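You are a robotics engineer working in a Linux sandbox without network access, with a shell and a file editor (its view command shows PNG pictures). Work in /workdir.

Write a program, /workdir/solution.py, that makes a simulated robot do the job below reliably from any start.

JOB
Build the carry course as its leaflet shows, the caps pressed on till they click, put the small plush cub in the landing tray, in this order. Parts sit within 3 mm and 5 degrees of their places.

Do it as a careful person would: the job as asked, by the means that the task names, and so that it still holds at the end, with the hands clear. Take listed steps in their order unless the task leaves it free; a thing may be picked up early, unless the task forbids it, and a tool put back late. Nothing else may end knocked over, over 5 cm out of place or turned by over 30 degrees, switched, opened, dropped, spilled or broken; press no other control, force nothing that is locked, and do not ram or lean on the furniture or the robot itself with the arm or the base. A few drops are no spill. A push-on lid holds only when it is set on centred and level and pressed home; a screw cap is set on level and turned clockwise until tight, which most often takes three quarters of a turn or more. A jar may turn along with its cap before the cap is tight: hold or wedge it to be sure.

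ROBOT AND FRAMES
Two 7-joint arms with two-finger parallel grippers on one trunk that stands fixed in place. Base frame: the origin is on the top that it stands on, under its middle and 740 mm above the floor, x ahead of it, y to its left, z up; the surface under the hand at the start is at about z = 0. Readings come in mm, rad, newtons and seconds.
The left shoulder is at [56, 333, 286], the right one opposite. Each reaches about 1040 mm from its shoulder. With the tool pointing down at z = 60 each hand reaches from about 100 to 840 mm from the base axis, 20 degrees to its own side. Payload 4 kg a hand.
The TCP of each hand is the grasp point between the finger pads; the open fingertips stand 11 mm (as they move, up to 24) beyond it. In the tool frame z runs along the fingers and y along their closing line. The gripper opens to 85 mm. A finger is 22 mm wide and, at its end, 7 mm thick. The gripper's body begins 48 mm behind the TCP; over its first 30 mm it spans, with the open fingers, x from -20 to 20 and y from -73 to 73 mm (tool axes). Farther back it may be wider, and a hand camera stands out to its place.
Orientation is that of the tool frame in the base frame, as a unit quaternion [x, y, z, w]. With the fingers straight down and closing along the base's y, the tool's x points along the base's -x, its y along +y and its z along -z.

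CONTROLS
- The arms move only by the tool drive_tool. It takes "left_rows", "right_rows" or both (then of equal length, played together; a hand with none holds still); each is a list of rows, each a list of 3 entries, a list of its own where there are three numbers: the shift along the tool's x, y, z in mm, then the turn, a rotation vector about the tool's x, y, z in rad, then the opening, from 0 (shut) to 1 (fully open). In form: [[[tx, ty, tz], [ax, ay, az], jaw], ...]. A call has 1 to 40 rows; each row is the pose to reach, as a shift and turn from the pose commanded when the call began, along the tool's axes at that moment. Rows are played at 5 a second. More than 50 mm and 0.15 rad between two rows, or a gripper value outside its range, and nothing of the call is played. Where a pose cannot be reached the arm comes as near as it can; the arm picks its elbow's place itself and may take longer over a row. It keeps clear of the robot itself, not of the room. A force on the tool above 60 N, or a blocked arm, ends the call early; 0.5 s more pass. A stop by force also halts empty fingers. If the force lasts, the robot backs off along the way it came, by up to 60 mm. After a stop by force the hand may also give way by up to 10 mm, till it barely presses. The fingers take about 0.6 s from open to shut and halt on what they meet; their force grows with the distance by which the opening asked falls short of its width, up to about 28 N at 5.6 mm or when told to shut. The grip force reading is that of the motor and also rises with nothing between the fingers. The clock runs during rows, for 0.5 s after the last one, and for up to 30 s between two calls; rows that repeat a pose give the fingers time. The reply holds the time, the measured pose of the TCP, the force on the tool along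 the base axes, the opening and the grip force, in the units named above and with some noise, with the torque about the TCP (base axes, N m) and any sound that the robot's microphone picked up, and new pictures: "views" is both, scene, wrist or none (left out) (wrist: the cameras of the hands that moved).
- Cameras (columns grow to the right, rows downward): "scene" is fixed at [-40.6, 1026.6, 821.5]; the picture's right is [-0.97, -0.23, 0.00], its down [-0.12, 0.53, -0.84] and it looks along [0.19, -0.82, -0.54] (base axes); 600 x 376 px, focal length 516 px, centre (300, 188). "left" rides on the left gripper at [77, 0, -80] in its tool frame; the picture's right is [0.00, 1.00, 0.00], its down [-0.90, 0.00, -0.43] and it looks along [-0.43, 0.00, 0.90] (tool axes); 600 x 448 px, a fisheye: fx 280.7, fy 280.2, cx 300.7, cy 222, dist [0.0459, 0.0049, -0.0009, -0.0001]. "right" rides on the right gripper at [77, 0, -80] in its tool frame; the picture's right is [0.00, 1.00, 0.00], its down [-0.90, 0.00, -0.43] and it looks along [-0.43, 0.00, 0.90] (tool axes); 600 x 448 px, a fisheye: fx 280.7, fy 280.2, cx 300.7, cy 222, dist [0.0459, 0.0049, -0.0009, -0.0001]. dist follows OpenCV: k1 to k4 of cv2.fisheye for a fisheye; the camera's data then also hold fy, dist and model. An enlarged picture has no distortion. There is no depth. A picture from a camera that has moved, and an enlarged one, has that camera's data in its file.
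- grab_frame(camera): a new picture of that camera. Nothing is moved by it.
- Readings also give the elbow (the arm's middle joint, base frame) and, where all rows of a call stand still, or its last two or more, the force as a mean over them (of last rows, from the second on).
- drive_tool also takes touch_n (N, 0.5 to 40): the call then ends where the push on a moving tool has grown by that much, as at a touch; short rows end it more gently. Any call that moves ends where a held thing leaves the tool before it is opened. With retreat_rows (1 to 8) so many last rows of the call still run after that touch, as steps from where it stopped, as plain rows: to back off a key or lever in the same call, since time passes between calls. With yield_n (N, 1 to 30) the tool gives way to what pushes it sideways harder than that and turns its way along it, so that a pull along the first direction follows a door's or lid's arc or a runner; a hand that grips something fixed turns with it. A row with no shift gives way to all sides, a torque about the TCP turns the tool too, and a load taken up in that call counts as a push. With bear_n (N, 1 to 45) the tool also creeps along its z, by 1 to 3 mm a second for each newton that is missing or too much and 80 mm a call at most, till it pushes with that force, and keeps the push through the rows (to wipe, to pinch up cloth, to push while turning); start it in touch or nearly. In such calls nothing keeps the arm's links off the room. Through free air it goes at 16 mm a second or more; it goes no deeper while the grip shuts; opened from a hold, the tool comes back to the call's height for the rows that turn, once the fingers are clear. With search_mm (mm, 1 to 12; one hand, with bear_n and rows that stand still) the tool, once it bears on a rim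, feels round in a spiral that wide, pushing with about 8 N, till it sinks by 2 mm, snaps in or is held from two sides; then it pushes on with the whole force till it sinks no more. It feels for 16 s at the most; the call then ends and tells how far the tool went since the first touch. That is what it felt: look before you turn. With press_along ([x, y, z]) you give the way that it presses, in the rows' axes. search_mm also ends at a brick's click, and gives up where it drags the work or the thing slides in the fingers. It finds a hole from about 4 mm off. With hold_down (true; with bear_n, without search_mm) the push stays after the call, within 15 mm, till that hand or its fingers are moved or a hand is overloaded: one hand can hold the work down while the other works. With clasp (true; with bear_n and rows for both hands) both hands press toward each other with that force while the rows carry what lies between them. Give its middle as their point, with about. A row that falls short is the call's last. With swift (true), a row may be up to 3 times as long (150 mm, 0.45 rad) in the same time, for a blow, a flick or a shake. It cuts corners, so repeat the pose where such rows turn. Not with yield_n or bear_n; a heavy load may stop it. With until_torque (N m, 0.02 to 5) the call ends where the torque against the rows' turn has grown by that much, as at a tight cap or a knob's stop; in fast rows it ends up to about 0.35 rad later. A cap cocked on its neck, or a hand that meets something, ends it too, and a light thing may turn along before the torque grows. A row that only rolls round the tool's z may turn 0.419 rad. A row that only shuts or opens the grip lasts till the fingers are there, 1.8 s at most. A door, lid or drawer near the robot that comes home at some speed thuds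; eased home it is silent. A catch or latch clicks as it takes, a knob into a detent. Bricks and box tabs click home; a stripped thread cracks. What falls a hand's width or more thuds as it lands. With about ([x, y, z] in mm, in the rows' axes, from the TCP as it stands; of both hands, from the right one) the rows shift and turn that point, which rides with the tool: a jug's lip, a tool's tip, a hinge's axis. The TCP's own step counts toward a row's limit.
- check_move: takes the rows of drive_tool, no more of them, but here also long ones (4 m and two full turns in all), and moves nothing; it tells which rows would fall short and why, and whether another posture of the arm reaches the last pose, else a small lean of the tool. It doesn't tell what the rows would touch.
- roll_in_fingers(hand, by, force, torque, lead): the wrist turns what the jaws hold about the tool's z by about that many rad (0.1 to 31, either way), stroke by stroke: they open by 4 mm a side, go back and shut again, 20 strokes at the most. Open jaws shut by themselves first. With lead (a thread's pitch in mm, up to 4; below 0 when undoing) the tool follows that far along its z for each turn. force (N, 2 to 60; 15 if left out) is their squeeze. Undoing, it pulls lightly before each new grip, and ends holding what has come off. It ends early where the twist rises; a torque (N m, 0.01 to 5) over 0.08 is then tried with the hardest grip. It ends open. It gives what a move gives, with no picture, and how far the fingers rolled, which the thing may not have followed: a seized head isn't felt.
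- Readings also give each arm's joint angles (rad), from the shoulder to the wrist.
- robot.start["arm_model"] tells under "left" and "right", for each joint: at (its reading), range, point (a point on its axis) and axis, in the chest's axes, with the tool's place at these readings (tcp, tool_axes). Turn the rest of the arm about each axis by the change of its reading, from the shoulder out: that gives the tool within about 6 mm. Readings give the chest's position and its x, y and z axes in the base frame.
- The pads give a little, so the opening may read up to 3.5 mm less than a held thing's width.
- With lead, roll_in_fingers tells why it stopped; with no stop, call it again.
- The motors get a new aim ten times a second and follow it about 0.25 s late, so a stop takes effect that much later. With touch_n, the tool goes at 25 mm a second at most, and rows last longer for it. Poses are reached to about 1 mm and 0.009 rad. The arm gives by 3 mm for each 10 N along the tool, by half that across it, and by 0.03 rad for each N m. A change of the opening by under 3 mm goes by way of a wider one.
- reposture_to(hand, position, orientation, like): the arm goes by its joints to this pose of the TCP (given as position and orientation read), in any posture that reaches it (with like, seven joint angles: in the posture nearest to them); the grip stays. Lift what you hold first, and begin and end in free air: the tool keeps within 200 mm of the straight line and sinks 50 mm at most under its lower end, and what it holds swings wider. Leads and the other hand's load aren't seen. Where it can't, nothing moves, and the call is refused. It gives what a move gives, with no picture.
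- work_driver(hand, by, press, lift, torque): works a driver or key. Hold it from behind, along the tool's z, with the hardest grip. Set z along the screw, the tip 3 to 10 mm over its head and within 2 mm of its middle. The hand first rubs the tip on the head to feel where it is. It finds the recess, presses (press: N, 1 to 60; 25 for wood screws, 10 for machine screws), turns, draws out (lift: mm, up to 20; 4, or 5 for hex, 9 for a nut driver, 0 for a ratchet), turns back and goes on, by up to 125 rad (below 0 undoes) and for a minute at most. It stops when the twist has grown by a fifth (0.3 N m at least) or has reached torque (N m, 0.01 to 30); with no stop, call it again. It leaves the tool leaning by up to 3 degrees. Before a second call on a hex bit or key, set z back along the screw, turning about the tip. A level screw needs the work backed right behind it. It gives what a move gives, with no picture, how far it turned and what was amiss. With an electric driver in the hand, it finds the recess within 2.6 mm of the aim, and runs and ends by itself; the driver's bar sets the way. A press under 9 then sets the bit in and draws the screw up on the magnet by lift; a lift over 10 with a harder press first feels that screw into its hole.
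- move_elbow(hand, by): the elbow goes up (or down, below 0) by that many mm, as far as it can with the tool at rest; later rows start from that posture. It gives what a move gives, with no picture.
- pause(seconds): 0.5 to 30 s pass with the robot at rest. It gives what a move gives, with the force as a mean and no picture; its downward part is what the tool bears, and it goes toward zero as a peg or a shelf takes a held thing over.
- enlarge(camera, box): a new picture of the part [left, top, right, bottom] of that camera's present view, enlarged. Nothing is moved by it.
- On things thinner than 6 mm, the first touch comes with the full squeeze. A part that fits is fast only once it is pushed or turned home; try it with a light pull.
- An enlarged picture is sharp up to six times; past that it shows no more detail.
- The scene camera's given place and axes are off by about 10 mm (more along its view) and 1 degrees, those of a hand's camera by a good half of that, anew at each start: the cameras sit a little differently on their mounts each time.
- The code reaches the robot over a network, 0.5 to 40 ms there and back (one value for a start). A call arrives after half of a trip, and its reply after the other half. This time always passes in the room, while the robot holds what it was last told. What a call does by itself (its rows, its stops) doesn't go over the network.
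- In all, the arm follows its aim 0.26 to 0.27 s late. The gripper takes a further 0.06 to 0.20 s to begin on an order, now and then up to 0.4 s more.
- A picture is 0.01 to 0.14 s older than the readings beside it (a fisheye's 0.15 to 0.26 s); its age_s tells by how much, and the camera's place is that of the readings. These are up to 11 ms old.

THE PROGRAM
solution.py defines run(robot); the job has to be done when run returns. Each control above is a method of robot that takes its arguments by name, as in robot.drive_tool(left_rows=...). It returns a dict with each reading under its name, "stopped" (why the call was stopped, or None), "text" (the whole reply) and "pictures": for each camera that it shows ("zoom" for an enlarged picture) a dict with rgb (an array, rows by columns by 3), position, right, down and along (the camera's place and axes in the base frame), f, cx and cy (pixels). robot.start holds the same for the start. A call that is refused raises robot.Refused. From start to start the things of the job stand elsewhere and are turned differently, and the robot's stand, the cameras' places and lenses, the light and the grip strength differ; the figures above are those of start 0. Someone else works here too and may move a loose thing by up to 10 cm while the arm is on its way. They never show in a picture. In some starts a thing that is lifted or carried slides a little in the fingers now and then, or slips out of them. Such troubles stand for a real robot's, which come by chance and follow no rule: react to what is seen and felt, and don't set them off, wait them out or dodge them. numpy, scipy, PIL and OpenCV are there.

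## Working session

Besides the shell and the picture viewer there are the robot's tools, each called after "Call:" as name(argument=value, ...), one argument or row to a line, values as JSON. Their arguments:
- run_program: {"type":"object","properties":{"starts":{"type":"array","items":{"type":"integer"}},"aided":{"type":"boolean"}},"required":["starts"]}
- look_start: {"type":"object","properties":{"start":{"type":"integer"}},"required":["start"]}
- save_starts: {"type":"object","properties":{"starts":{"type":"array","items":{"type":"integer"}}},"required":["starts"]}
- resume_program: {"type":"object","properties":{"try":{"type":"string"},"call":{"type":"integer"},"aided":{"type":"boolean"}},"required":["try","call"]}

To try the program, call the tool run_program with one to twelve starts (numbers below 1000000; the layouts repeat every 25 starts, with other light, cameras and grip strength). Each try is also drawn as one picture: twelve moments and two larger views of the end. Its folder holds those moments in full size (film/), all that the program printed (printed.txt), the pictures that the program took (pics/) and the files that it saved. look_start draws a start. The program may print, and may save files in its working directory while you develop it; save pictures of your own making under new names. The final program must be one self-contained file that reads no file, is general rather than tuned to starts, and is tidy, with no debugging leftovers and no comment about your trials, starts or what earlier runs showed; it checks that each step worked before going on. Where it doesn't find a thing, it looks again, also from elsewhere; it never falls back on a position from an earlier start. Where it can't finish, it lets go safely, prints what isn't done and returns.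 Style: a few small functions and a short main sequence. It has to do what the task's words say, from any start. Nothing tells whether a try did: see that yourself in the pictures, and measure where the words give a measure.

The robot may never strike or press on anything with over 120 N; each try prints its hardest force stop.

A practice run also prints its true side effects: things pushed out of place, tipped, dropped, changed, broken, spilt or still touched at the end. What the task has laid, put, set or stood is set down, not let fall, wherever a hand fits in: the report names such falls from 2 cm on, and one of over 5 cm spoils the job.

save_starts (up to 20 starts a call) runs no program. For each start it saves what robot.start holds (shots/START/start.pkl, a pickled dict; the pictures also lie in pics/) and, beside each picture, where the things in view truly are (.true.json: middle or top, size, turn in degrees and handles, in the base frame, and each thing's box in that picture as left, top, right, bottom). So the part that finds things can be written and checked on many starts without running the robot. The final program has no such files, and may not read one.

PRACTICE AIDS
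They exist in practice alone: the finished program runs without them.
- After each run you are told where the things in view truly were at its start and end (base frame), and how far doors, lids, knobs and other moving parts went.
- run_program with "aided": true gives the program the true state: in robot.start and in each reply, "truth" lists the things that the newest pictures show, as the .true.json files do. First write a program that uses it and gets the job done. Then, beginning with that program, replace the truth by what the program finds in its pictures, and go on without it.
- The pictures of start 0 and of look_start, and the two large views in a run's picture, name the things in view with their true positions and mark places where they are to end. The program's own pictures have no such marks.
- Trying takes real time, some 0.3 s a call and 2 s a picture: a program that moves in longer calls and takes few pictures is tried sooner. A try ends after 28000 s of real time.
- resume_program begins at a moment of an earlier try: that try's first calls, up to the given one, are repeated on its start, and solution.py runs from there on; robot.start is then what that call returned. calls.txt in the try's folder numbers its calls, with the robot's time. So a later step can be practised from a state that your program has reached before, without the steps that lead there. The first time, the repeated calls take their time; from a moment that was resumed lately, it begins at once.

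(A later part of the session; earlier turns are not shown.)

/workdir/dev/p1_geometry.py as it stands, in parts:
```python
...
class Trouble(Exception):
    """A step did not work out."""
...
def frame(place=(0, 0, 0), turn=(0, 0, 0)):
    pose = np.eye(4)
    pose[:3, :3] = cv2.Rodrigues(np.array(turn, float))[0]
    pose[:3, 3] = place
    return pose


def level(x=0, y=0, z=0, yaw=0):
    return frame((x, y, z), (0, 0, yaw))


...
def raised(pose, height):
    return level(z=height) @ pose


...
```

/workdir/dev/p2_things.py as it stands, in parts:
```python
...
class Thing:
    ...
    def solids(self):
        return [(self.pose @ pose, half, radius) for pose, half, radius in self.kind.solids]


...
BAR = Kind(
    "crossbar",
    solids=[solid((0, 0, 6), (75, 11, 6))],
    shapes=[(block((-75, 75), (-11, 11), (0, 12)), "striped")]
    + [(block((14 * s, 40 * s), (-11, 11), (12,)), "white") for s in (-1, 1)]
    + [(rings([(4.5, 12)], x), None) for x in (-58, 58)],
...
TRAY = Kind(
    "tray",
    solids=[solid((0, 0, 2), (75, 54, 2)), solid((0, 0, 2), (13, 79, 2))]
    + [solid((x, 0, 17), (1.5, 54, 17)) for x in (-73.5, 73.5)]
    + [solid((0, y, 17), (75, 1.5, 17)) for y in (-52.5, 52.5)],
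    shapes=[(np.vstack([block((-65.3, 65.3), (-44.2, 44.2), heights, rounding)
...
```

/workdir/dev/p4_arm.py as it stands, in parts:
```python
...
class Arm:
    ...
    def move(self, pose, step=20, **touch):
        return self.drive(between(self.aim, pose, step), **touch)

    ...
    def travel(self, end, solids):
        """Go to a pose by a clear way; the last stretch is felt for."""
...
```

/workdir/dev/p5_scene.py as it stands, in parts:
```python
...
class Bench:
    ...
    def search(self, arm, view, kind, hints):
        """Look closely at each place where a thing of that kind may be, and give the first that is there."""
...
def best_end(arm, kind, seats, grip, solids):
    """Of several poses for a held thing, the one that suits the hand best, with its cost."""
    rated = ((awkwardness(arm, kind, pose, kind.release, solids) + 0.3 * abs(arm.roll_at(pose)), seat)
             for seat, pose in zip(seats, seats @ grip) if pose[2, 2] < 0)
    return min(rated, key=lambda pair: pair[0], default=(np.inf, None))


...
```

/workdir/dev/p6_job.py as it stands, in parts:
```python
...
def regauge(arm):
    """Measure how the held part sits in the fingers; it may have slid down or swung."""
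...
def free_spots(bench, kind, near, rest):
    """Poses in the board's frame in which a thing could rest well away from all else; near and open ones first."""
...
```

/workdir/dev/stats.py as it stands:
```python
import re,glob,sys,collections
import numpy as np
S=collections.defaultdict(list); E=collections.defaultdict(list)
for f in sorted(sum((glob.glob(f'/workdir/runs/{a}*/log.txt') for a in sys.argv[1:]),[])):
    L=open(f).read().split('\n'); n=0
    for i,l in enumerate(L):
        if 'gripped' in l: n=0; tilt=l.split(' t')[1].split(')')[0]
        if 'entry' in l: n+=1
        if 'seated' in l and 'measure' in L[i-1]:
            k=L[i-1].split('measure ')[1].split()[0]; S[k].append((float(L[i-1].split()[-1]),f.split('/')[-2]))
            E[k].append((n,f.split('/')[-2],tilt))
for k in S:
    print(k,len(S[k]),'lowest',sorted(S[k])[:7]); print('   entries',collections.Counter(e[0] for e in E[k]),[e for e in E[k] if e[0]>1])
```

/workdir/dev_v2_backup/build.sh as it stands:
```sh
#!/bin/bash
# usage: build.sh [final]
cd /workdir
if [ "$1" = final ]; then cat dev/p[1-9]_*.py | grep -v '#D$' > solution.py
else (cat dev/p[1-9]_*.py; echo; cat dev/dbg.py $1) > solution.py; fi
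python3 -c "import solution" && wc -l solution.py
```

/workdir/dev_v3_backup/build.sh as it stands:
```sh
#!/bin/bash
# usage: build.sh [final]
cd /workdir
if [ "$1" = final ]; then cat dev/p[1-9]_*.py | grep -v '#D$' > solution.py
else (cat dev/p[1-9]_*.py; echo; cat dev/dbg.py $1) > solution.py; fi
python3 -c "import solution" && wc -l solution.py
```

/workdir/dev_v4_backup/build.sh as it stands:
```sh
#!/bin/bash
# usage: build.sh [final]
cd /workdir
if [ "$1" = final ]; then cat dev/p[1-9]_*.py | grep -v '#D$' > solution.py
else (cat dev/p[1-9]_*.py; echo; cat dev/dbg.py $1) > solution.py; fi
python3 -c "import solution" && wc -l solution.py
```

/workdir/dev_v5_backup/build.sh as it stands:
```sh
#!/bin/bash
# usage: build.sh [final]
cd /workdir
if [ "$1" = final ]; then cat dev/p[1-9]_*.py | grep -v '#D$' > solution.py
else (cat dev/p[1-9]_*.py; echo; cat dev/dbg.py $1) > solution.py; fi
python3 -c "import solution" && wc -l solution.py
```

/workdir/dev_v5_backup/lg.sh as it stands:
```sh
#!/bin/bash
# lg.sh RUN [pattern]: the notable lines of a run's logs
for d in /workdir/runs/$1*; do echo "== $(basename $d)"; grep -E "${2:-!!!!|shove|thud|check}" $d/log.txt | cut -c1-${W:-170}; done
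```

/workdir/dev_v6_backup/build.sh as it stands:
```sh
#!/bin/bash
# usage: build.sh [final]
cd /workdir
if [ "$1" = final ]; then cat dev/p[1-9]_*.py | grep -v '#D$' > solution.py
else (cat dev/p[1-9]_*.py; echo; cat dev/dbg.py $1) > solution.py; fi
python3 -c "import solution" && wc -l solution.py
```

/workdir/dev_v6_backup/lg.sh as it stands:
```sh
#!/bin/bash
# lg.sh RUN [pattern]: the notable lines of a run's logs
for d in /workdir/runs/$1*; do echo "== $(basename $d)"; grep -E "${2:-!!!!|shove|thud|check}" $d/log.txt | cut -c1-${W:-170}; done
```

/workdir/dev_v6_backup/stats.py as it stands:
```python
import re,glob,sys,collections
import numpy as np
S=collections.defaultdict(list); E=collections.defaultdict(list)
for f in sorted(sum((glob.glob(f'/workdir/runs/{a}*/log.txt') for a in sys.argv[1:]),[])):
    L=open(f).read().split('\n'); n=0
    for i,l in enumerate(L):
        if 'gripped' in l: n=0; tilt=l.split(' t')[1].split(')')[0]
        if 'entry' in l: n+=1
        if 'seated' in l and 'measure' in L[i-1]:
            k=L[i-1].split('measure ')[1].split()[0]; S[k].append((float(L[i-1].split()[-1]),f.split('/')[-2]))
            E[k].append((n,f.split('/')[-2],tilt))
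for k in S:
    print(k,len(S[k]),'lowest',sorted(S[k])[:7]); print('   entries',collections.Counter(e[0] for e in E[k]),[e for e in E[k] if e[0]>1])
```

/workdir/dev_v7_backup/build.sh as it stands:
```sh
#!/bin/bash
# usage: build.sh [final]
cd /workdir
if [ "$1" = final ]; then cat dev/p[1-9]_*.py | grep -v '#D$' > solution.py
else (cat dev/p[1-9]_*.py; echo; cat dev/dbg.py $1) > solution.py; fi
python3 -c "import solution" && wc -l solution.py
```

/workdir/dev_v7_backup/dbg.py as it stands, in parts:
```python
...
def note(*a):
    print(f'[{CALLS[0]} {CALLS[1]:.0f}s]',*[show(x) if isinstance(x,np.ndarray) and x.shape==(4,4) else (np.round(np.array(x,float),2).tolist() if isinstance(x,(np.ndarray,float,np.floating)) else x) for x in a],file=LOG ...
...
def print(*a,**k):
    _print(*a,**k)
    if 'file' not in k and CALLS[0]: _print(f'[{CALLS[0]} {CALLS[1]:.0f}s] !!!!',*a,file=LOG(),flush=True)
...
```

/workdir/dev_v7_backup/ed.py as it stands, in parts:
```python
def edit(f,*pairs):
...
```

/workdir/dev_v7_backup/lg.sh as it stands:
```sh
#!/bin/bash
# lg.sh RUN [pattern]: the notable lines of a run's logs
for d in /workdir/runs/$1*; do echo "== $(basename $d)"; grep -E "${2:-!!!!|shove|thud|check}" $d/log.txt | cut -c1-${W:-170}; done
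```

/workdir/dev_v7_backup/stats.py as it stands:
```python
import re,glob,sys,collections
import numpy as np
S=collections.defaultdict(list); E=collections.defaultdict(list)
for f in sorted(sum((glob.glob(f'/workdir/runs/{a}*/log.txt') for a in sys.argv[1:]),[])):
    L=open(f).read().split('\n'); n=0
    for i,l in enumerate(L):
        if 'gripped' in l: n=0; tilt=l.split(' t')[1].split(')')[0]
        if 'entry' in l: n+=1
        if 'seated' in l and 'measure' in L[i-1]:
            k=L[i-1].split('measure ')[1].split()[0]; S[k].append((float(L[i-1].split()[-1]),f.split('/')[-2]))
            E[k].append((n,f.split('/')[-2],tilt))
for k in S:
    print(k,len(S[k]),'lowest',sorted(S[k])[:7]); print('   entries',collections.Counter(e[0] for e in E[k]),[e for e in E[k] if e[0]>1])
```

View /workdir/v/a.png

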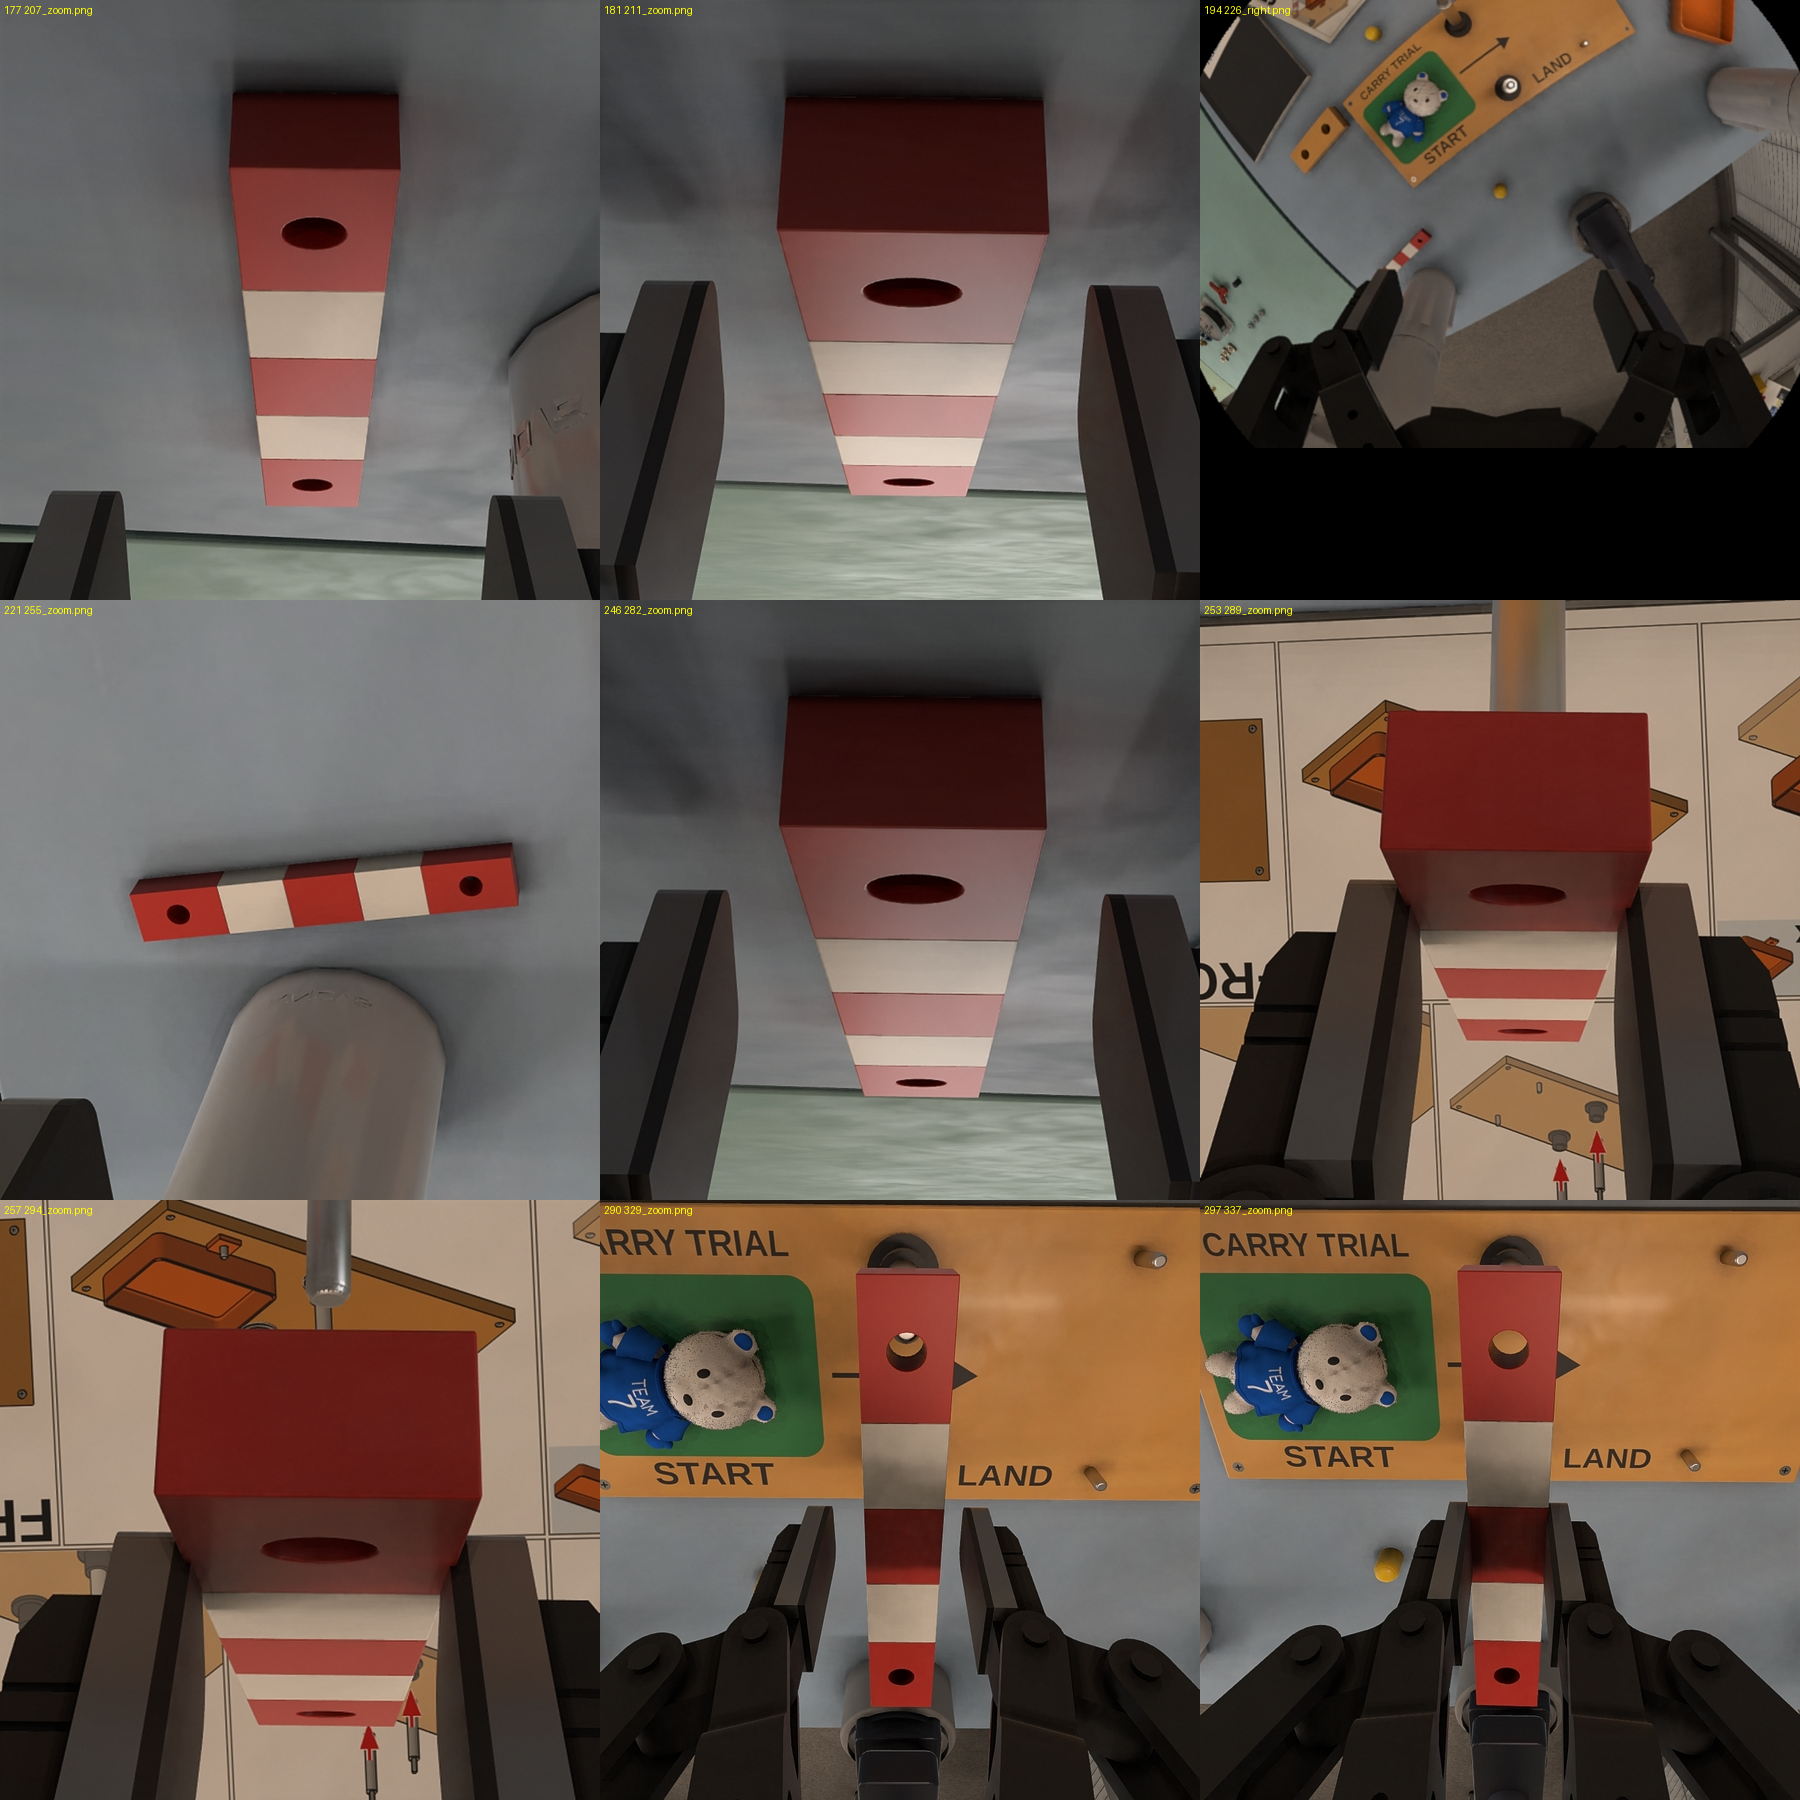

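```bash
cd /workdir; python3 - <<'E'
import sys; sys.path.insert(0,'dev'); from ed import edit
edit('p6_','''def let_go(bench, arm, spot=None):
    """Set down what the hand still holds, on a free spot if it gets there, and draw back."""
    with suppress(Trouble):
        if arm.held:
            arm.move(raised(arm.aim, 40), 6)
            with suppress(Trouble):
                regauge(arm)
        if arm.held and spot is None:
            spots = (arm.board @ spot for spot in free_spots(bench, arm.held, arm.pose, level()))
            spot = next((s for s in spots if best_end(arm, arm.held, [s], arm.grip, bench.solids()[1:])[0] < 8), None)
        if arm.held and spot is not None:
            arm.travel(raised(spot @ arm.grip, 35 + arm.held.sag), bench.solids())
    with suppress(Trouble):
''','''def resting_places(bench, arm):
    """Some free spots for the held thing that suit the hand: level ones first, then as the thing hangs."""
    hanging = arm.pose @ inv(arm.grip)
    hanging[:3, 3] = 0
    balls, found = arm.held.balls(hanging), []
    for rest in (level(), raised(hanging, (balls[:, 3] - balls[:, 2]).max())):
        spots = (arm.board @ spot for spot in free_spots(bench, arm.held, arm.pose, rest))
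        handy = (spot for spot in spots if best_end(arm, arm.held, [spot], arm.grip, bench.solids()[1:])[0] < 8)
        found += islice(handy, 0, 15, 5)
    return found


def let_go(bench, arm, wanted=()):
    """Set down what the hand still holds, on a wanted spot or another free one, and draw back."""
    with suppress(Trouble):
        if arm.held:
            arm.move(raised(arm.aim, 40), 6)
            regauge(arm)
    for spot in [*wanted, *resting_places(bench, arm)] if arm.held else ():
        with suppress(Trouble):
            if arm.held:
                arm.travel(raised(spot @ arm.grip, 35 + arm.held.sag), bench.solids())
                note("over spot", spot, arm.pose)  #D
            break
    with suppress(Trouble):
''',
'let_go(bench, arm, end)','let_go(bench, arm, [end])')
E
cat > dev/x17.py <<'E'
_ins=insert; _seen=set(); _rp=resting_places
def insert(bench,arm,seat):
    k=arm.held
    if k.name not in _seen:
        _seen.add(k.name); regauge(arm)
        # pretend that it hangs askew: turn the hand, so that the part is not level
        if k in (BAR,TRAY): arm.move(raised(arm.aim,25)@frame(turn=(0,0.22*(1 if arm.aim[2,0]>0 else -1),0)),10)
        raise Trouble('FORCED '+k.name)
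    return _ins(bench,arm,seat)
def resting_places(bench,arm):
    f=_rp(bench,arm); note('RESTING',arm.held.name,*f)
    g=[s for s in f if s[2,2]<0.995]
    return g if arm.held in (BAR,TRAY) and g else f
STEPS=[STEPS[i] for i in (0,1,2,3,5)]
E
dev/build.sh dev/x17.py
```

```text
1421 solution.py
```

Call:
run_program(
  starts=[47,46,28],
  aided=true,
)

```text
start 47: the program ran to its end; ended at 725 s after 498 calls; force stops 0; side effects: none; picture: runs/037_start47/film.png
truly, at the start (base frame, mm): hurdle post middle [400.0, 322.0, 69.0], turned -90.0 degrees; hurdle post middle [400.0, 258.0, 69.0], turned -90.0 degrees; striped crossbar middle [145.0, 329.0, 6.0], turned -173.0 degrees; landing tray middle [231.0, -360.0, 17.0], turned -37.0 degrees; post cap middle [457.0, 103.0, 11.0], turned -139.0 degrees; post cap middle [141.0, 102.0, 11.0], turned -153.0 degrees; small plush cub middle [320.0, 122.0, 36.0]; landing tray top [231.0, -360.0, 4.0], turned -37.0 degrees; course leaflet middle [619.0, -33.0, 133.0], turned -84.0 degrees; black lab book middle [630.0, 340.0, 7.0], turned -87.0 degrees
truly, at the end (base frame, mm): hurdle post middle [262.0, 0.0, 81.0], turned -150.0 degrees; hurdle post middle [378.0, 0.0, 81.0], turned -60.0 degrees; striped crossbar middle [320.0, 0.0, 127.0], turned -90.0 degrees; landing tray middle [320.0, -125.0, 33.0], turned -90.0 degrees; post cap middle [378.0, 0.0, 144.0], turned 132.0 degrees; post cap middle [141.0, 102.0, 11.0], turned -153.0 degrees; small plush cub middle [320.0, 122.0, 36.0]; landing tray top [320.0, -125.0, 20.0], turned -90.0 degrees
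FORCED post; trying again
FORCED crossbar; trying again
FORCED cap; trying again
FORCED tray; trying again
The course is built and the cub lies in the tray.

start 46: the program ran to its end; ended at 673 s after 470 calls; force stops 0; side effects: none; picture: runs/037_start46/film.png
truly, at the start (base frame, mm): hurdle post middle [400.0, 322.0, 69.0], turned -90.0 degrees; hurdle post middle [400.0, 258.0, 69.0], turned -90.0 degrees; striped crossbar middle [251.0, 381.0, 6.0], turned -72.0 degrees; landing tray middle [236.0, -390.0, 17.0], turned -67.0 degrees; post cap middle [96.0, 183.0, 11.0], turned -78.0 degrees; post cap middle [448.0, 303.0, 11.0], turned -97.0 degrees; small plush cub middle [320.0, 122.0, 36.0]; landing tray top [236.0, -390.0, 4.0], turned -67.0 degrees; course leaflet middle [540.0, -55.0, 133.0], turned -87.0 degrees; black lab book middle [630.0, 340.0, 7.0], turned -87.0 degrees
truly, at the end (base frame, mm): hurdle post middle [378.0, 0.0, 81.0], turned -60.0 degrees; hurdle post middle [262.0, 0.0, 81.0], turned 150.0 degrees; striped crossbar middle [320.0, -1.0, 127.0], turned 90.0 degrees; landing tray middle [320.0, -125.0, 33.0], turned -90.0 degrees; post cap middle [96.0, 183.0, 11.0], turned -78.0 degrees; post cap middle [378.0, 0.0, 144.0], turned 111.0 degrees; small plush cub middle [320.0, 122.0, 36.0]; landing tray top [320.0, -125.0, 20.0], turned -90.0 degrees
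FORCED post; trying again
FORCED crossbar; trying again
FORCED cap; trying again
FORCED tray; trying again
The course is built and the cub lies in the tray.

start 28: the program ran to its end; ended at 716 s after 487 calls; force stops 0; side effects: none; picture: runs/037_start28/film.png
truly, at the start (base frame, mm): hurdle post middle [300.0, 322.0, 69.0], turned -90.0 degrees; hurdle post middle [300.0, 258.0, 69.0], turned -90.0 degrees; striped crossbar middle [191.0, 366.0, 6.0], turned 132.0 degrees; landing tray middle [258.0, -345.0, 17.0], turned 22.0 degrees; post cap middle [337.0, 372.0, 11.0], turned 62.0 degrees; post cap middle [44.0, 110.0, 11.0], turned 164.0 degrees; small plush cub middle [220.0, 122.0, 36.0]; landing tray top [258.0, -345.0, 4.0], turned 22.0 degrees; course leaflet middle [542.0, -23.0, 133.0], turned -81.0 degrees; black lab book middle [530.0, 340.0, 7.0], turned -87.0 degrees; carrier plate middle [307.0, 921.0, 17.0], turned -78.0 degrees; round wooden block middle [300.0, 920.0, 7.0], turned 180.0 degrees
truly, at the end (base frame, mm): hurdle post middle [162.0, 0.0, 81.0], turned -120.0 degrees; hurdle post middle [278.0, 0.0, 81.0], turned -60.0 degrees; striped crossbar middle [220.0, 0.0, 127.0], turned -90.0 degrees; landing tray middle [220.0, -126.0, 33.0], turned -90.0 degrees; post cap middle [278.0, 0.0, 144.0], turned 152.0 degrees; post cap middle [44.0, 110.0, 11.0], turned 164.0 degrees; small plush cub middle [220.0, 122.0, 36.0]; landing tray top [220.0, -126.0, 20.0], turned -90.0 degrees; white lab book middle [530.0, -450.0, 7.0], turned -94.0 degrees; black lab book middle [530.0, 340.0, 7.0], turned -87.0 degrees
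FORCED post; trying again
FORCED crossbar; trying again
FORCED cap; trying again
FORCED tray; trying again
The course is built and the cub lies in the tray.
```

```bash
cd /workdir; W=150 dev/lg.sh 037 'over spot|thud|FORCED|check' | sed -E 's/\.[0-9]//g'; dev/build.sh
```

```text
== 037_start28
[96 134s] !!!! FORCED post; trying again
[103 142s] over spot (370,0,0 y120 t0) (370,1,169 y120 t0)
[234 336s] !!!! FORCED crossbar; trying again
[241 346s] over spot (370,0,16 y-90 t12) (368,-14,81 y90 t36)
[245 354s] check left hand would fall short: row 6, 7 (row 6: joint 6 at its end (1 is at the shoulder); short by 16 mm and 0 rad; no clear postur
[329 477s] !!!! FORCED cap; trying again
[337 489s] over spot (370,0,0 y30 t0) (372,4,68 y-105 t11)
[425 619s] !!!! FORCED tray; trying again
[432 630s] over spot (260,-359,17 y0 t12) (334,-349,99 y90 t25)
== 037_start46
[104 156s] !!!! FORCED post; trying again
[112 169s] over spot (129,-118,0 y-30 t0) (128,-119,169 y-30 t0)
[241 353s] !!!! FORCED crossbar; trying again
[248 364s] over spot (179,1,16 y-91 t12) (179,-9,77 y89 t24)
[329 485s] !!!! FORCED cap; trying again
[336 494s] over spot (130,61,0 y-90 t0) (129,60,68 y89 t0)
[415 596s] !!!! FORCED tray; trying again
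[421 605s] over spot (301,-359,18 y90 t13) (328,-434,95 y-179 t12)
== 037_start47
[96 129s] !!!! FORCED post; trying again
[103 141s] over spot (469,-59,0 y0 t0) (469,-58,171 y0 t0)
[235 344s] !!!! FORCED crossbar; trying again
[242 355s] over spot (470,-179,16 y-89 t12) (470,-121,69 y-90 t48)
[336 498s] !!!! FORCED cap; trying again
[343 508s] over spot (469,-59,0 y-29 t0) (468,-55,68 y105 t12)
[442 641s] !!!! FORCED tray; trying again
[448 651s] over spot (301,-359,17 y-179 t12) (375,-346,104 y-90 t12)
1407 solution.py
```

Call:
run_program(
  starts=[420,421,422,423,424,447,401,402,405,407,413,416],
)

```text
start 420: the program ran to its end; ended at 583 s after 412 calls; force stops 0; side effects: none; picture: runs/038_start420/film.png
truly, at the start (base frame, mm): hurdle post middle [400.0, 322.0, 69.0], turned -90.0 degrees; hurdle post middle [400.0, 258.0, 69.0], turned -90.0 degrees; striped crossbar middle [277.0, 324.0, 6.0], turned -94.0 degrees; landing tray middle [227.0, -314.0, 17.0], turned 148.0 degrees; post cap middle [461.0, 133.0, 11.0], turned 95.0 degrees; post cap middle [183.0, 178.0, 11.0], turned -45.0 degrees; small plush cub middle [320.0, 122.0, 36.0]; landing tray top [227.0, -314.0, 4.0], turned 148.0 degrees; course leaflet middle [628.0, -79.0, 133.0], turned -90.0 degrees; black lab book middle [630.0, 340.0, 7.0], turned -87.0 degrees
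truly, at the end (base frame, mm): hurdle post middle [262.0, 0.0, 81.0], turned -113.0 degrees; hurdle post middle [378.0, 0.0, 81.0], turned 165.0 degrees; striped crossbar middle [319.0, -1.0, 127.0], turned -90.0 degrees; landing tray middle [320.0, -125.0, 33.0], turned 90.0 degrees; post cap middle [378.0, 0.0, 144.0], turned 5.0 degrees; post cap middle [262.0, 0.0, 144.0], turned 44.0 degrees; small plush cub middle [321.0, -122.0, 40.0]; landing tray top [320.0, -125.0, 20.0], turned -90.0 degrees
the post is not in the fingers; trying again
the crossbar is no longer where it was; trying again
The course is built and the cub lies in the tray.

start 421: the program ran to its end; ended at 505 s after 352 calls; force stops 0; side effects: none; picture: runs/038_start421/film.png
truly, at the start (base frame, mm): hurdle post middle [400.0, 322.0, 69.0], turned -90.0 degrees; hurdle post middle [400.0, 258.0, 69.0], turned -90.0 degrees; striped crossbar middle [251.0, 381.0, 6.0], turned -72.0 degrees; landing tray middle [236.0, -390.0, 17.0], turned -67.0 degrees; post cap middle [96.0, 183.0, 11.0], turned -78.0 degrees; post cap middle [448.0, 303.0, 11.0], turned -97.0 degrees; small plush cub middle [320.0, 122.0, 36.0]; landing tray top [236.0, -390.0, 4.0], turned -67.0 degrees; course leaflet middle [540.0, -55.0, 133.0], turned -87.0 degrees; black lab book middle [630.0, 340.0, 7.0], turned -87.0 degrees
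truly, at the end (base frame, mm): hurdle post middle [262.0, 0.0, 81.0], turned -150.0 degrees; hurdle post middle [378.0, -1.0, 81.0], turned -60.0 degrees; striped crossbar middle [320.0, -1.0, 127.0], turned -90.0 degrees; landing tray middle [320.0, -126.0, 33.0], turned -90.0 degrees; post cap middle [262.0, 0.0, 144.0], turned -19.0 degrees; post cap middle [378.0, -1.0, 144.0], turned -157.0 degrees; small plush cub middle [321.0, -121.0, 40.0]; landing tray top [320.0, -126.0, 20.0], turned -90.0 degrees
The course is built and the cub lies in the tray.

start 422: the program ran to its end; ended at 515 s after 366 calls; force stops 0; side effects: none; picture: runs/038_start422/film.png
truly, at the start (base frame, mm): hurdle post middle [400.0, 322.0, 69.0], turned -90.0 degrees; hurdle post middle [400.0, 258.0, 69.0], turned -90.0 degrees; striped crossbar middle [145.0, 329.0, 6.0], turned -173.0 degrees; landing tray middle [231.0, -361.0, 17.0], turned -37.0 degrees; post cap middle [457.0, 102.0, 11.0], turned -139.0 degrees; post cap middle [141.0, 102.0, 11.0], turned -153.0 degrees; small plush cub middle [320.0, 122.0, 36.0]; landing tray top [231.0, -361.0, 4.0], turned -37.0 degrees; course leaflet middle [619.0, -33.0, 133.0], turned -84.0 degrees; black lab book middle [630.0, 340.0, 7.0], turned -87.0 degrees
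truly, at the end (base frame, mm): hurdle post middle [262.0, 0.0, 81.0], turned -120.0 degrees; hurdle post middle [378.0, 0.0, 81.0], turned -60.0 degrees; striped crossbar middle [320.0, 0.0, 127.0], turned -90.0 degrees; landing tray middle [320.0, -126.0, 33.0], turned -90.0 degrees; post cap middle [378.0, 0.0, 144.0], turned -109.0 degrees; post cap middle [262.0, 0.0, 144.0], turned -64.0 degrees; small plush cub middle [319.0, -123.0, 40.0]; landing tray top [320.0, -126.0, 20.0], turned -90.0 degrees
The course is built and the cub lies in the tray.

start 423: the program ran to its end; ended at 473 s after 347 calls; force stops 0; side effects: none; picture: runs/038_start423/film.png
truly, at the start (base frame, mm): hurdle post middle [400.0, 322.0, 69.0], turned -90.0 degrees; hurdle post middle [400.0, 258.0, 69.0], turned -90.0 degrees; striped crossbar middle [252.0, 350.0, 6.0], turned 92.0 degrees; landing tray middle [330.0, -357.0, 17.0], turned 171.0 degrees; post cap middle [189.0, 124.0, 11.0], turned 26.0 degrees; post cap middle [79.0, 216.0, 11.0], turned 78.0 degrees; small plush cub middle [320.0, 122.0, 36.0]; landing tray top [330.0, -357.0, 4.0], turned 171.0 degrees; course leaflet middle [611.0, -86.0, 133.0], turned -80.0 degrees; black lab book middle [630.0, 340.0, 7.0], turned -87.0 degrees
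truly, at the end (base frame, mm): hurdle post middle [262.0, 0.0, 81.0], turned -120.0 degrees; hurdle post middle [378.0, 0.0, 81.0], turned -60.0 degrees; striped crossbar middle [320.0, 0.0, 127.0], turned 90.0 degrees; landing tray middle [320.0, -126.0, 33.0], turned 90.0 degrees; post cap middle [378.0, 0.0, 144.0], turned 57.0 degrees; post cap middle [262.0, 0.0, 144.0], turned 120.0 degrees; small plush cub middle [321.0, -121.0, 40.0]; landing tray top [320.0, -126.0, 20.0], turned -90.0 degrees
the cap is no longer where it was; trying again
The course is built and the cub lies in the tray.

start 424: the program ran to its end; ended at 511 s after 366 calls; force stops 0; side effects: none; picture: runs/038_start424/film.png
truly, at the start (base frame, mm): hurdle post middle [400.0, 322.0, 69.0], turned -90.0 degrees; hurdle post middle [400.0, 258.0, 69.0], turned -90.0 degrees; striped crossbar middle [244.0, 365.0, 6.0], turned 11.0 degrees; landing tray middle [282.0, -327.0, 17.0], turned -35.0 degrees; post cap middle [164.0, 242.0, 11.0], turned 90.0 degrees; post cap middle [203.0, 19.0, 11.0], turned 38.0 degrees; small plush cub middle [320.0, 122.0, 36.0]; landing tray top [282.0, -327.0, 4.0], turned -35.0 degrees; course leaflet middle [612.0, -42.0, 133.0], turned -83.0 degrees; black lab book middle [630.0, 340.0, 7.0], turned -87.0 degrees
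truly, at the end (base frame, mm): hurdle post middle [262.0, 0.0, 81.0], turned -119.0 degrees; hurdle post middle [378.0, 0.0, 81.0], turned -50.0 degrees; striped crossbar middle [320.0, 0.0, 127.0], turned -90.0 degrees; landing tray middle [320.0, -126.0, 33.0], turned -90.0 degrees; post cap middle [262.0, 0.0, 144.0], turned 149.0 degrees; post cap middle [378.0, 0.0, 144.0], turned 12.0 degrees; small plush cub middle [320.0, -123.0, 40.0]; landing tray top [320.0, -126.0, 20.0], turned -90.0 degrees
the tray is no longer where it was; trying again
The course is built and the cub lies in the tray.

start 447: the program ran to its end; ended at 515 s after 372 calls; force stops 0; side effects: none; picture: runs/038_start447/film.png
truly, at the start (base frame, mm): hurdle post middle [400.0, 322.0, 69.0], turned -90.0 degrees; hurdle post middle [400.0, 258.0, 69.0], turned -90.0 degrees; striped crossbar middle [145.0, 329.0, 6.0], turned -173.0 degrees; landing tray middle [231.0, -361.0, 17.0], turned -37.0 degrees; post cap middle [457.0, 102.0, 11.0], turned -139.0 degrees; post cap middle [141.0, 102.0, 11.0], turned -153.0 degrees; small plush cub middle [320.0, 122.0, 36.0]; landing tray top [231.0, -361.0, 4.0], turned -37.0 degrees; course leaflet middle [619.0, -33.0, 133.0], turned -84.0 degrees; black lab book middle [630.0, 340.0, 7.0], turned -87.0 degrees
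truly, at the end (base frame, mm): hurdle post middle [262.0, 0.0, 81.0], turned -120.0 degrees; hurdle post middle [378.0, 0.0, 81.0], turned -61.0 degrees; striped crossbar middle [319.0, -1.0, 127.0], turned -90.0 degrees; landing tray middle [319.0, -126.0, 33.0], turned -90.0 degrees; post cap middle [378.0, 0.0, 144.0], turned -110.0 degrees; post cap middle [262.0, 0.0, 144.0], turned -64.0 degrees; small plush cub middle [318.0, -119.0, 40.0]; landing tray top [319.0, -126.0, 20.0], turned -90.0 degrees
The course is built and the cub lies in the tray.

start 401: the program ran to its end; ended at 541 s after 394 calls; force stops 0; side effects: none; picture: runs/038_start401/film.png
truly, at the start (base frame, mm): hurdle post middle [400.0, 322.0, 69.0], turned -90.0 degrees; hurdle post middle [400.0, 258.0, 69.0], turned -90.0 degrees; striped crossbar middle [274.0, 296.0, 6.0], turned 71.0 degrees; landing tray middle [302.0, -408.0, 17.0], turned -43.0 degrees; post cap middle [327.0, 365.0, 11.0], turned 172.0 degrees; post cap middle [464.0, 102.0, 11.0], turned -85.0 degrees; small plush cub middle [320.0, 122.0, 36.0]; landing tray top [302.0, -408.0, 4.0], turned -43.0 degrees; course leaflet middle [613.0, -22.0, 133.0], turned -91.0 degrees; black lab book middle [630.0, 340.0, 7.0], turned -87.0 degrees
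truly, at the end (base frame, mm): hurdle post middle [262.0, 0.0, 81.0], turned -118.0 degrees; hurdle post middle [378.0, 0.0, 81.0], turned -60.0 degrees; striped crossbar middle [320.0, 1.0, 127.0], turned -90.0 degrees; landing tray middle [320.0, -125.0, 33.0], turned -90.0 degrees; post cap middle [262.0, 0.0, 144.0], turned 172.0 degrees; post cap middle [377.0, 0.0, 144.0], turned -25.0 degrees; small plush cub middle [321.0, -122.0, 40.0]; landing tray top [320.0, -125.0, 20.0], turned -90.0 degrees
the crossbar is not in the fingers; trying again
the tray is not in the fingers; trying again
The course is built and the cub lies in the tray.

start 402: the program ran to its end; ended at 473 s after 341 calls; force stops 0; side effects: none; picture: runs/038_start402/film.png
truly, at the start (base frame, mm): hurdle post middle [400.0, 322.0, 69.0], turned -90.0 degrees; hurdle post middle [400.0, 258.0, 69.0], turned -90.0 degrees; striped crossbar middle [67.0, 163.0, 6.0], turned 151.0 degrees; landing tray middle [356.0, -364.0, 17.0], turned -113.0 degrees; post cap middle [443.0, 108.0, 11.0], turned 143.0 degrees; post cap middle [243.0, 402.0, 11.0], turned 64.0 degrees; small plush cub middle [320.0, 122.0, 36.0]; landing tray top [356.0, -364.0, 4.0], turned -113.0 degrees; course leaflet middle [598.0, -18.0, 133.0], turned -93.0 degrees; black lab book middle [630.0, 340.0, 7.0], turned -87.0 degrees
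truly, at the end (base frame, mm): hurdle post middle [262.0, 0.0, 81.0], turned -120.0 degrees; hurdle post middle [378.0, 0.0, 81.0], turned -60.0 degrees; striped crossbar middle [320.0, 0.0, 127.0], turned 90.0 degrees; landing tray middle [320.0, -125.0, 33.0], turned -90.0 degrees; post cap middle [378.0, 0.0, 144.0], turned 143.0 degrees; post cap middle [262.0, 0.0, 144.0], turned 33.0 degrees; small plush cub middle [318.0, -120.0, 40.0]; landing tray top [320.0, -125.0, 20.0], turned -90.0 degrees
The course is built and the cub lies in the tray.

start 405: the program ran to its end; ended at 498 s after 361 calls; force stops 0; side effects: none; picture: runs/038_start405/film.png
truly, at the start (base frame, mm): hurdle post middle [400.0, 322.0, 69.0], turned -90.0 degrees; hurdle post middle [400.0, 258.0, 69.0], turned -90.0 degrees; striped crossbar middle [285.0, 349.0, 6.0], turned 16.0 degrees; landing tray middle [259.0, -415.0, 17.0], turned 9.0 degrees; post cap middle [83.0, 182.0, 11.0], turned 63.0 degrees; post cap middle [154.0, 363.0, 11.0], turned 167.0 degrees; small plush cub middle [320.0, 122.0, 36.0]; landing tray top [259.0, -415.0, 4.0], turned 9.0 degrees; course leaflet middle [532.0, -41.0, 133.0], turned -90.0 degrees; black lab book middle [630.0, 340.0, 7.0], turned -87.0 degrees
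truly, at the end (base frame, mm): hurdle post middle [262.0, 0.0, 81.0], turned -90.0 degrees; hurdle post middle [378.0, 0.0, 81.0], turned -59.0 degrees; striped crossbar middle [320.0, 0.0, 127.0], turned 90.0 degrees; landing tray middle [320.0, -125.0, 33.0], turned -90.0 degrees; post cap middle [262.0, 0.0, 144.0], turned 124.0 degrees; post cap middle [378.0, 0.0, 144.0], turned -12.0 degrees; small plush cub middle [320.0, -122.0, 40.0]; landing tray top [320.0, -125.0, 20.0], turned -90.0 degrees
The course is built and the cub lies in the tray.

start 407: the program ran to its end; ended at 457 s after 338 calls; force stops 0; side effects: none; picture: runs/038_start407/film.png
truly, at the start (base frame, mm): hurdle post middle [400.0, 322.0, 69.0], turned -90.0 degrees; hurdle post middle [400.0, 258.0, 69.0], turned -90.0 degrees; striped crossbar middle [312.0, 361.0, 6.0], turned -10.0 degrees; landing tray middle [317.0, -364.0, 17.0], turned 70.0 degrees; post cap middle [450.0, 242.0, 11.0], turned -94.0 degrees; post cap middle [443.0, 97.0, 11.0], turned -65.0 degrees; small plush cub middle [320.0, 122.0, 36.0]; landing tray top [317.0, -364.0, 4.0], turned 70.0 degrees; black lab book middle [630.0, 340.0, 7.0], turned -87.0 degrees; course leaflet middle [638.0, -68.0, 133.0], turned -92.0 degrees
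truly, at the end (base frame, mm): hurdle post middle [262.0, 0.0, 81.0], turned -120.0 degrees; hurdle post middle [378.0, 0.0, 81.0], turned -72.0 degrees; striped crossbar middle [320.0, 0.0, 127.0], turned -90.0 degrees; landing tray middle [320.0, -125.0, 33.0], turned 90.0 degrees; post cap middle [378.0, 0.0, 144.0], turned -159.0 degrees; post cap middle [262.0, 0.0, 144.0], turned -125.0 degrees; small plush cub middle [320.0, -122.0, 40.0]; landing tray top [320.0, -125.0, 20.0], turned -90.0 degrees
The course is built and the cub lies in the tray.

start 413: the program ran to its end; ended at 479 s after 353 calls; force stops 0; side effects: none; picture: runs/038_start413/film.png
truly, at the start (base frame, mm): hurdle post middle [400.0, 322.0, 69.0], turned -90.0 degrees; hurdle post middle [400.0, 258.0, 69.0], turned -90.0 degrees; striped crossbar middle [335.0, 357.0, 6.0], turned -175.0 degrees; landing tray middle [262.0, -352.0, 17.0], turned 15.0 degrees; post cap middle [206.0, 327.0, 11.0], turned 40.0 degrees; post cap middle [425.0, 204.0, 11.0], turned -123.0 degrees; small plush cub middle [320.0, 122.0, 36.0]; landing tray top [262.0, -352.0, 4.0], turned 15.0 degrees; course leaflet middle [579.0, -30.0, 133.0], turned -92.0 degrees; black lab book middle [630.0, 340.0, 7.0], turned -87.0 degrees
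truly, at the end (base frame, mm): hurdle post middle [262.0, -1.0, 81.0], turned -120.0 degrees; hurdle post middle [378.0, 0.0, 81.0], turned -51.0 degrees; striped crossbar middle [320.0, 0.0, 127.0], turned -90.0 degrees; landing tray middle [320.0, -125.0, 33.0], turned -90.0 degrees; post cap middle [262.0, -1.0, 144.0], turned 41.0 degrees; post cap middle [378.0, 0.0, 144.0], turned -123.0 degrees; small plush cub middle [320.0, -122.0, 40.0]; landing tray top [320.0, -125.0, 20.0], turned -90.0 degrees
the cap is no longer where it was; trying again
The course is built and the cub lies in the tray.

start 416: the program ran to its end; ended at 558 s after 395 calls; force stops 0; side effects: none; picture: runs/038_start416/film.png
truly, at the start (base frame, mm): hurdle post middle [400.0, 322.0, 69.0], turned -90.0 degrees; hurdle post middle [400.0, 258.0, 69.0], turned -90.0 degrees; striped crossbar middle [71.0, 182.0, 6.0], turned 109.0 degrees; landing tray middle [239.0, -394.0, 17.0], turned 81.0 degrees; post cap middle [194.0, -38.0, 11.0], turned -23.0 degrees; post cap middle [231.0, 342.0, 11.0], turned 39.0 degrees; small plush cub middle [320.0, 122.0, 36.0]; landing tray top [239.0, -394.0, 4.0], turned 81.0 degrees; course leaflet middle [570.0, -58.0, 133.0], turned -103.0 degrees; black lab book middle [630.0, 340.0, 7.0], turned -87.0 degrees
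truly, at the end (base frame, mm): hurdle post middle [262.0, 0.0, 81.0], turned -60.0 degrees; hurdle post middle [378.0, 0.0, 81.0], turned -60.0 degrees; striped crossbar middle [320.0, 0.0, 127.0], turned 90.0 degrees; landing tray middle [320.0, -125.0, 33.0], turned 90.0 degrees; post cap middle [262.0, 0.0, 144.0], turned 67.0 degrees; post cap middle [378.0, 0.0, 144.0], turned 41.0 degrees; small plush cub middle [318.0, -122.0, 40.0]; landing tray top [320.0, -125.0, 20.0], turned -90.0 degrees
the cap is not in the fingers; trying again
The course is built and the cub lies in the tray.
```

```bash
cd /workdir; rm -rf dev_v8_backup; cp -r dev dev_v8_backup; python3 dev/stats.py 038 2>&1 | cut -c1-200 | tail -30; grep -h "cub heights" runs/038*/log.txt | sed -E 's/.*\] \(/(/' | awk '{print $1}' | tr '\n' ' '; echo; W=160 dev/lg.sh 038 'thud|shove' | grep -v "^==" | head; python3 - <<'E'
import re,glob
m=[]
for f in glob.glob('/workdir/runs/038*/log.txt'):
    for l in open(f):
        g=re.search(r"F \[([-\d., ]+)\]",l)
        if g: m.append((round(sum(float(x)**2 for x in g.group(1).split(','))**.5,1),f.split('/')[-2],l[:12]))
print(sorted(m)[-5:])
E
```

```text
post 24 lowest [(0.71, '038_start421'), (0.72, '038_start416'), (0.73, '038_start447'), (0.75, '038_start413'), (0.75, '038_start416'), (0.75, '038_start447'), (0.77, '038_start405')]
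   entries Counter({1: 23, 2: 1}) [(2, '038_start405', '0.1')]
crossbar 12 lowest [(0.88, '038_start422'), (0.93, '038_start421'), (0.94, '038_start405'), (0.94, '038_start447'), (0.95, '038_start407'), (0.95, '038_start413'), (0.95, '038_start420')]
   entries Counter({1: 12}) []
cap 24 lowest [(0.75, '038_start407'), (0.88, '038_start421'), (0.9, '038_start416'), (0.93, '038_start424'), (0.94, '038_start413'), (0.94, '038_start416'), (0.94, '038_start421')]
   entries Counter({1: 23, 2: 1}) [(2, '038_start407', '0.0')]
tray 12 lowest [(0.57, '038_start413'), (0.62, '038_start423'), (0.64, '038_start405'), (0.72, '038_start401'), (0.72, '038_start402'), (0.72, '038_start407'), (0.73, '038_start421')]
   entries Counter({1: 10, 0: 1, 2: 1}) [(2, '038_start402', '0.1')]
(321.0,126.0,16.0 (321.0,129.0,16.0 (321.0,126.0,16.0 (321.0,126.0,16.0 (321.0,126.0,16.0 (321.0,126.0,16.0 (324.0,126.0,16.0 (324.0,126.0,16.0 (321.0,126.0,16.0 (321.0,126.0,16.0 (324.0,126.0,16.0 (324.0,129.0,16.0 
[(2.3, '038_start420', '[273 382s]  '), (2.3, '038_start421', '[344 492s]  '), (2.5, '038_start405', '[353 486s]  '), (3.0, '038_start401', '[386 528s]  '), (3.4, '038_start422', '[358 502s]  ')]
```

```bash
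cd /workdir && cat dev/build.sh && dev/build.sh final && wc -l solution.py && grep -nE "note\(|Spy|#D" solution.py; awk 'length>120' solution.py; python3 -m py_compile solution.py && echo ok; grep -nE "open\(|pickle|truth|\.save\(|imwrite" solution.py
```

```text
#!/bin/bash
# usage: build.sh [final]
cd /workdir
if [ "$1" = final ]; then cat dev/p[1-9]_*.py | grep -v '#D$' > solution.py
else (cat dev/p[1-9]_*.py; echo; cat dev/dbg.py $1) > solution.py; fi
python3 -c "import solution" && wc -l solution.py
1346 solution.py
1346 solution.py
ok
```

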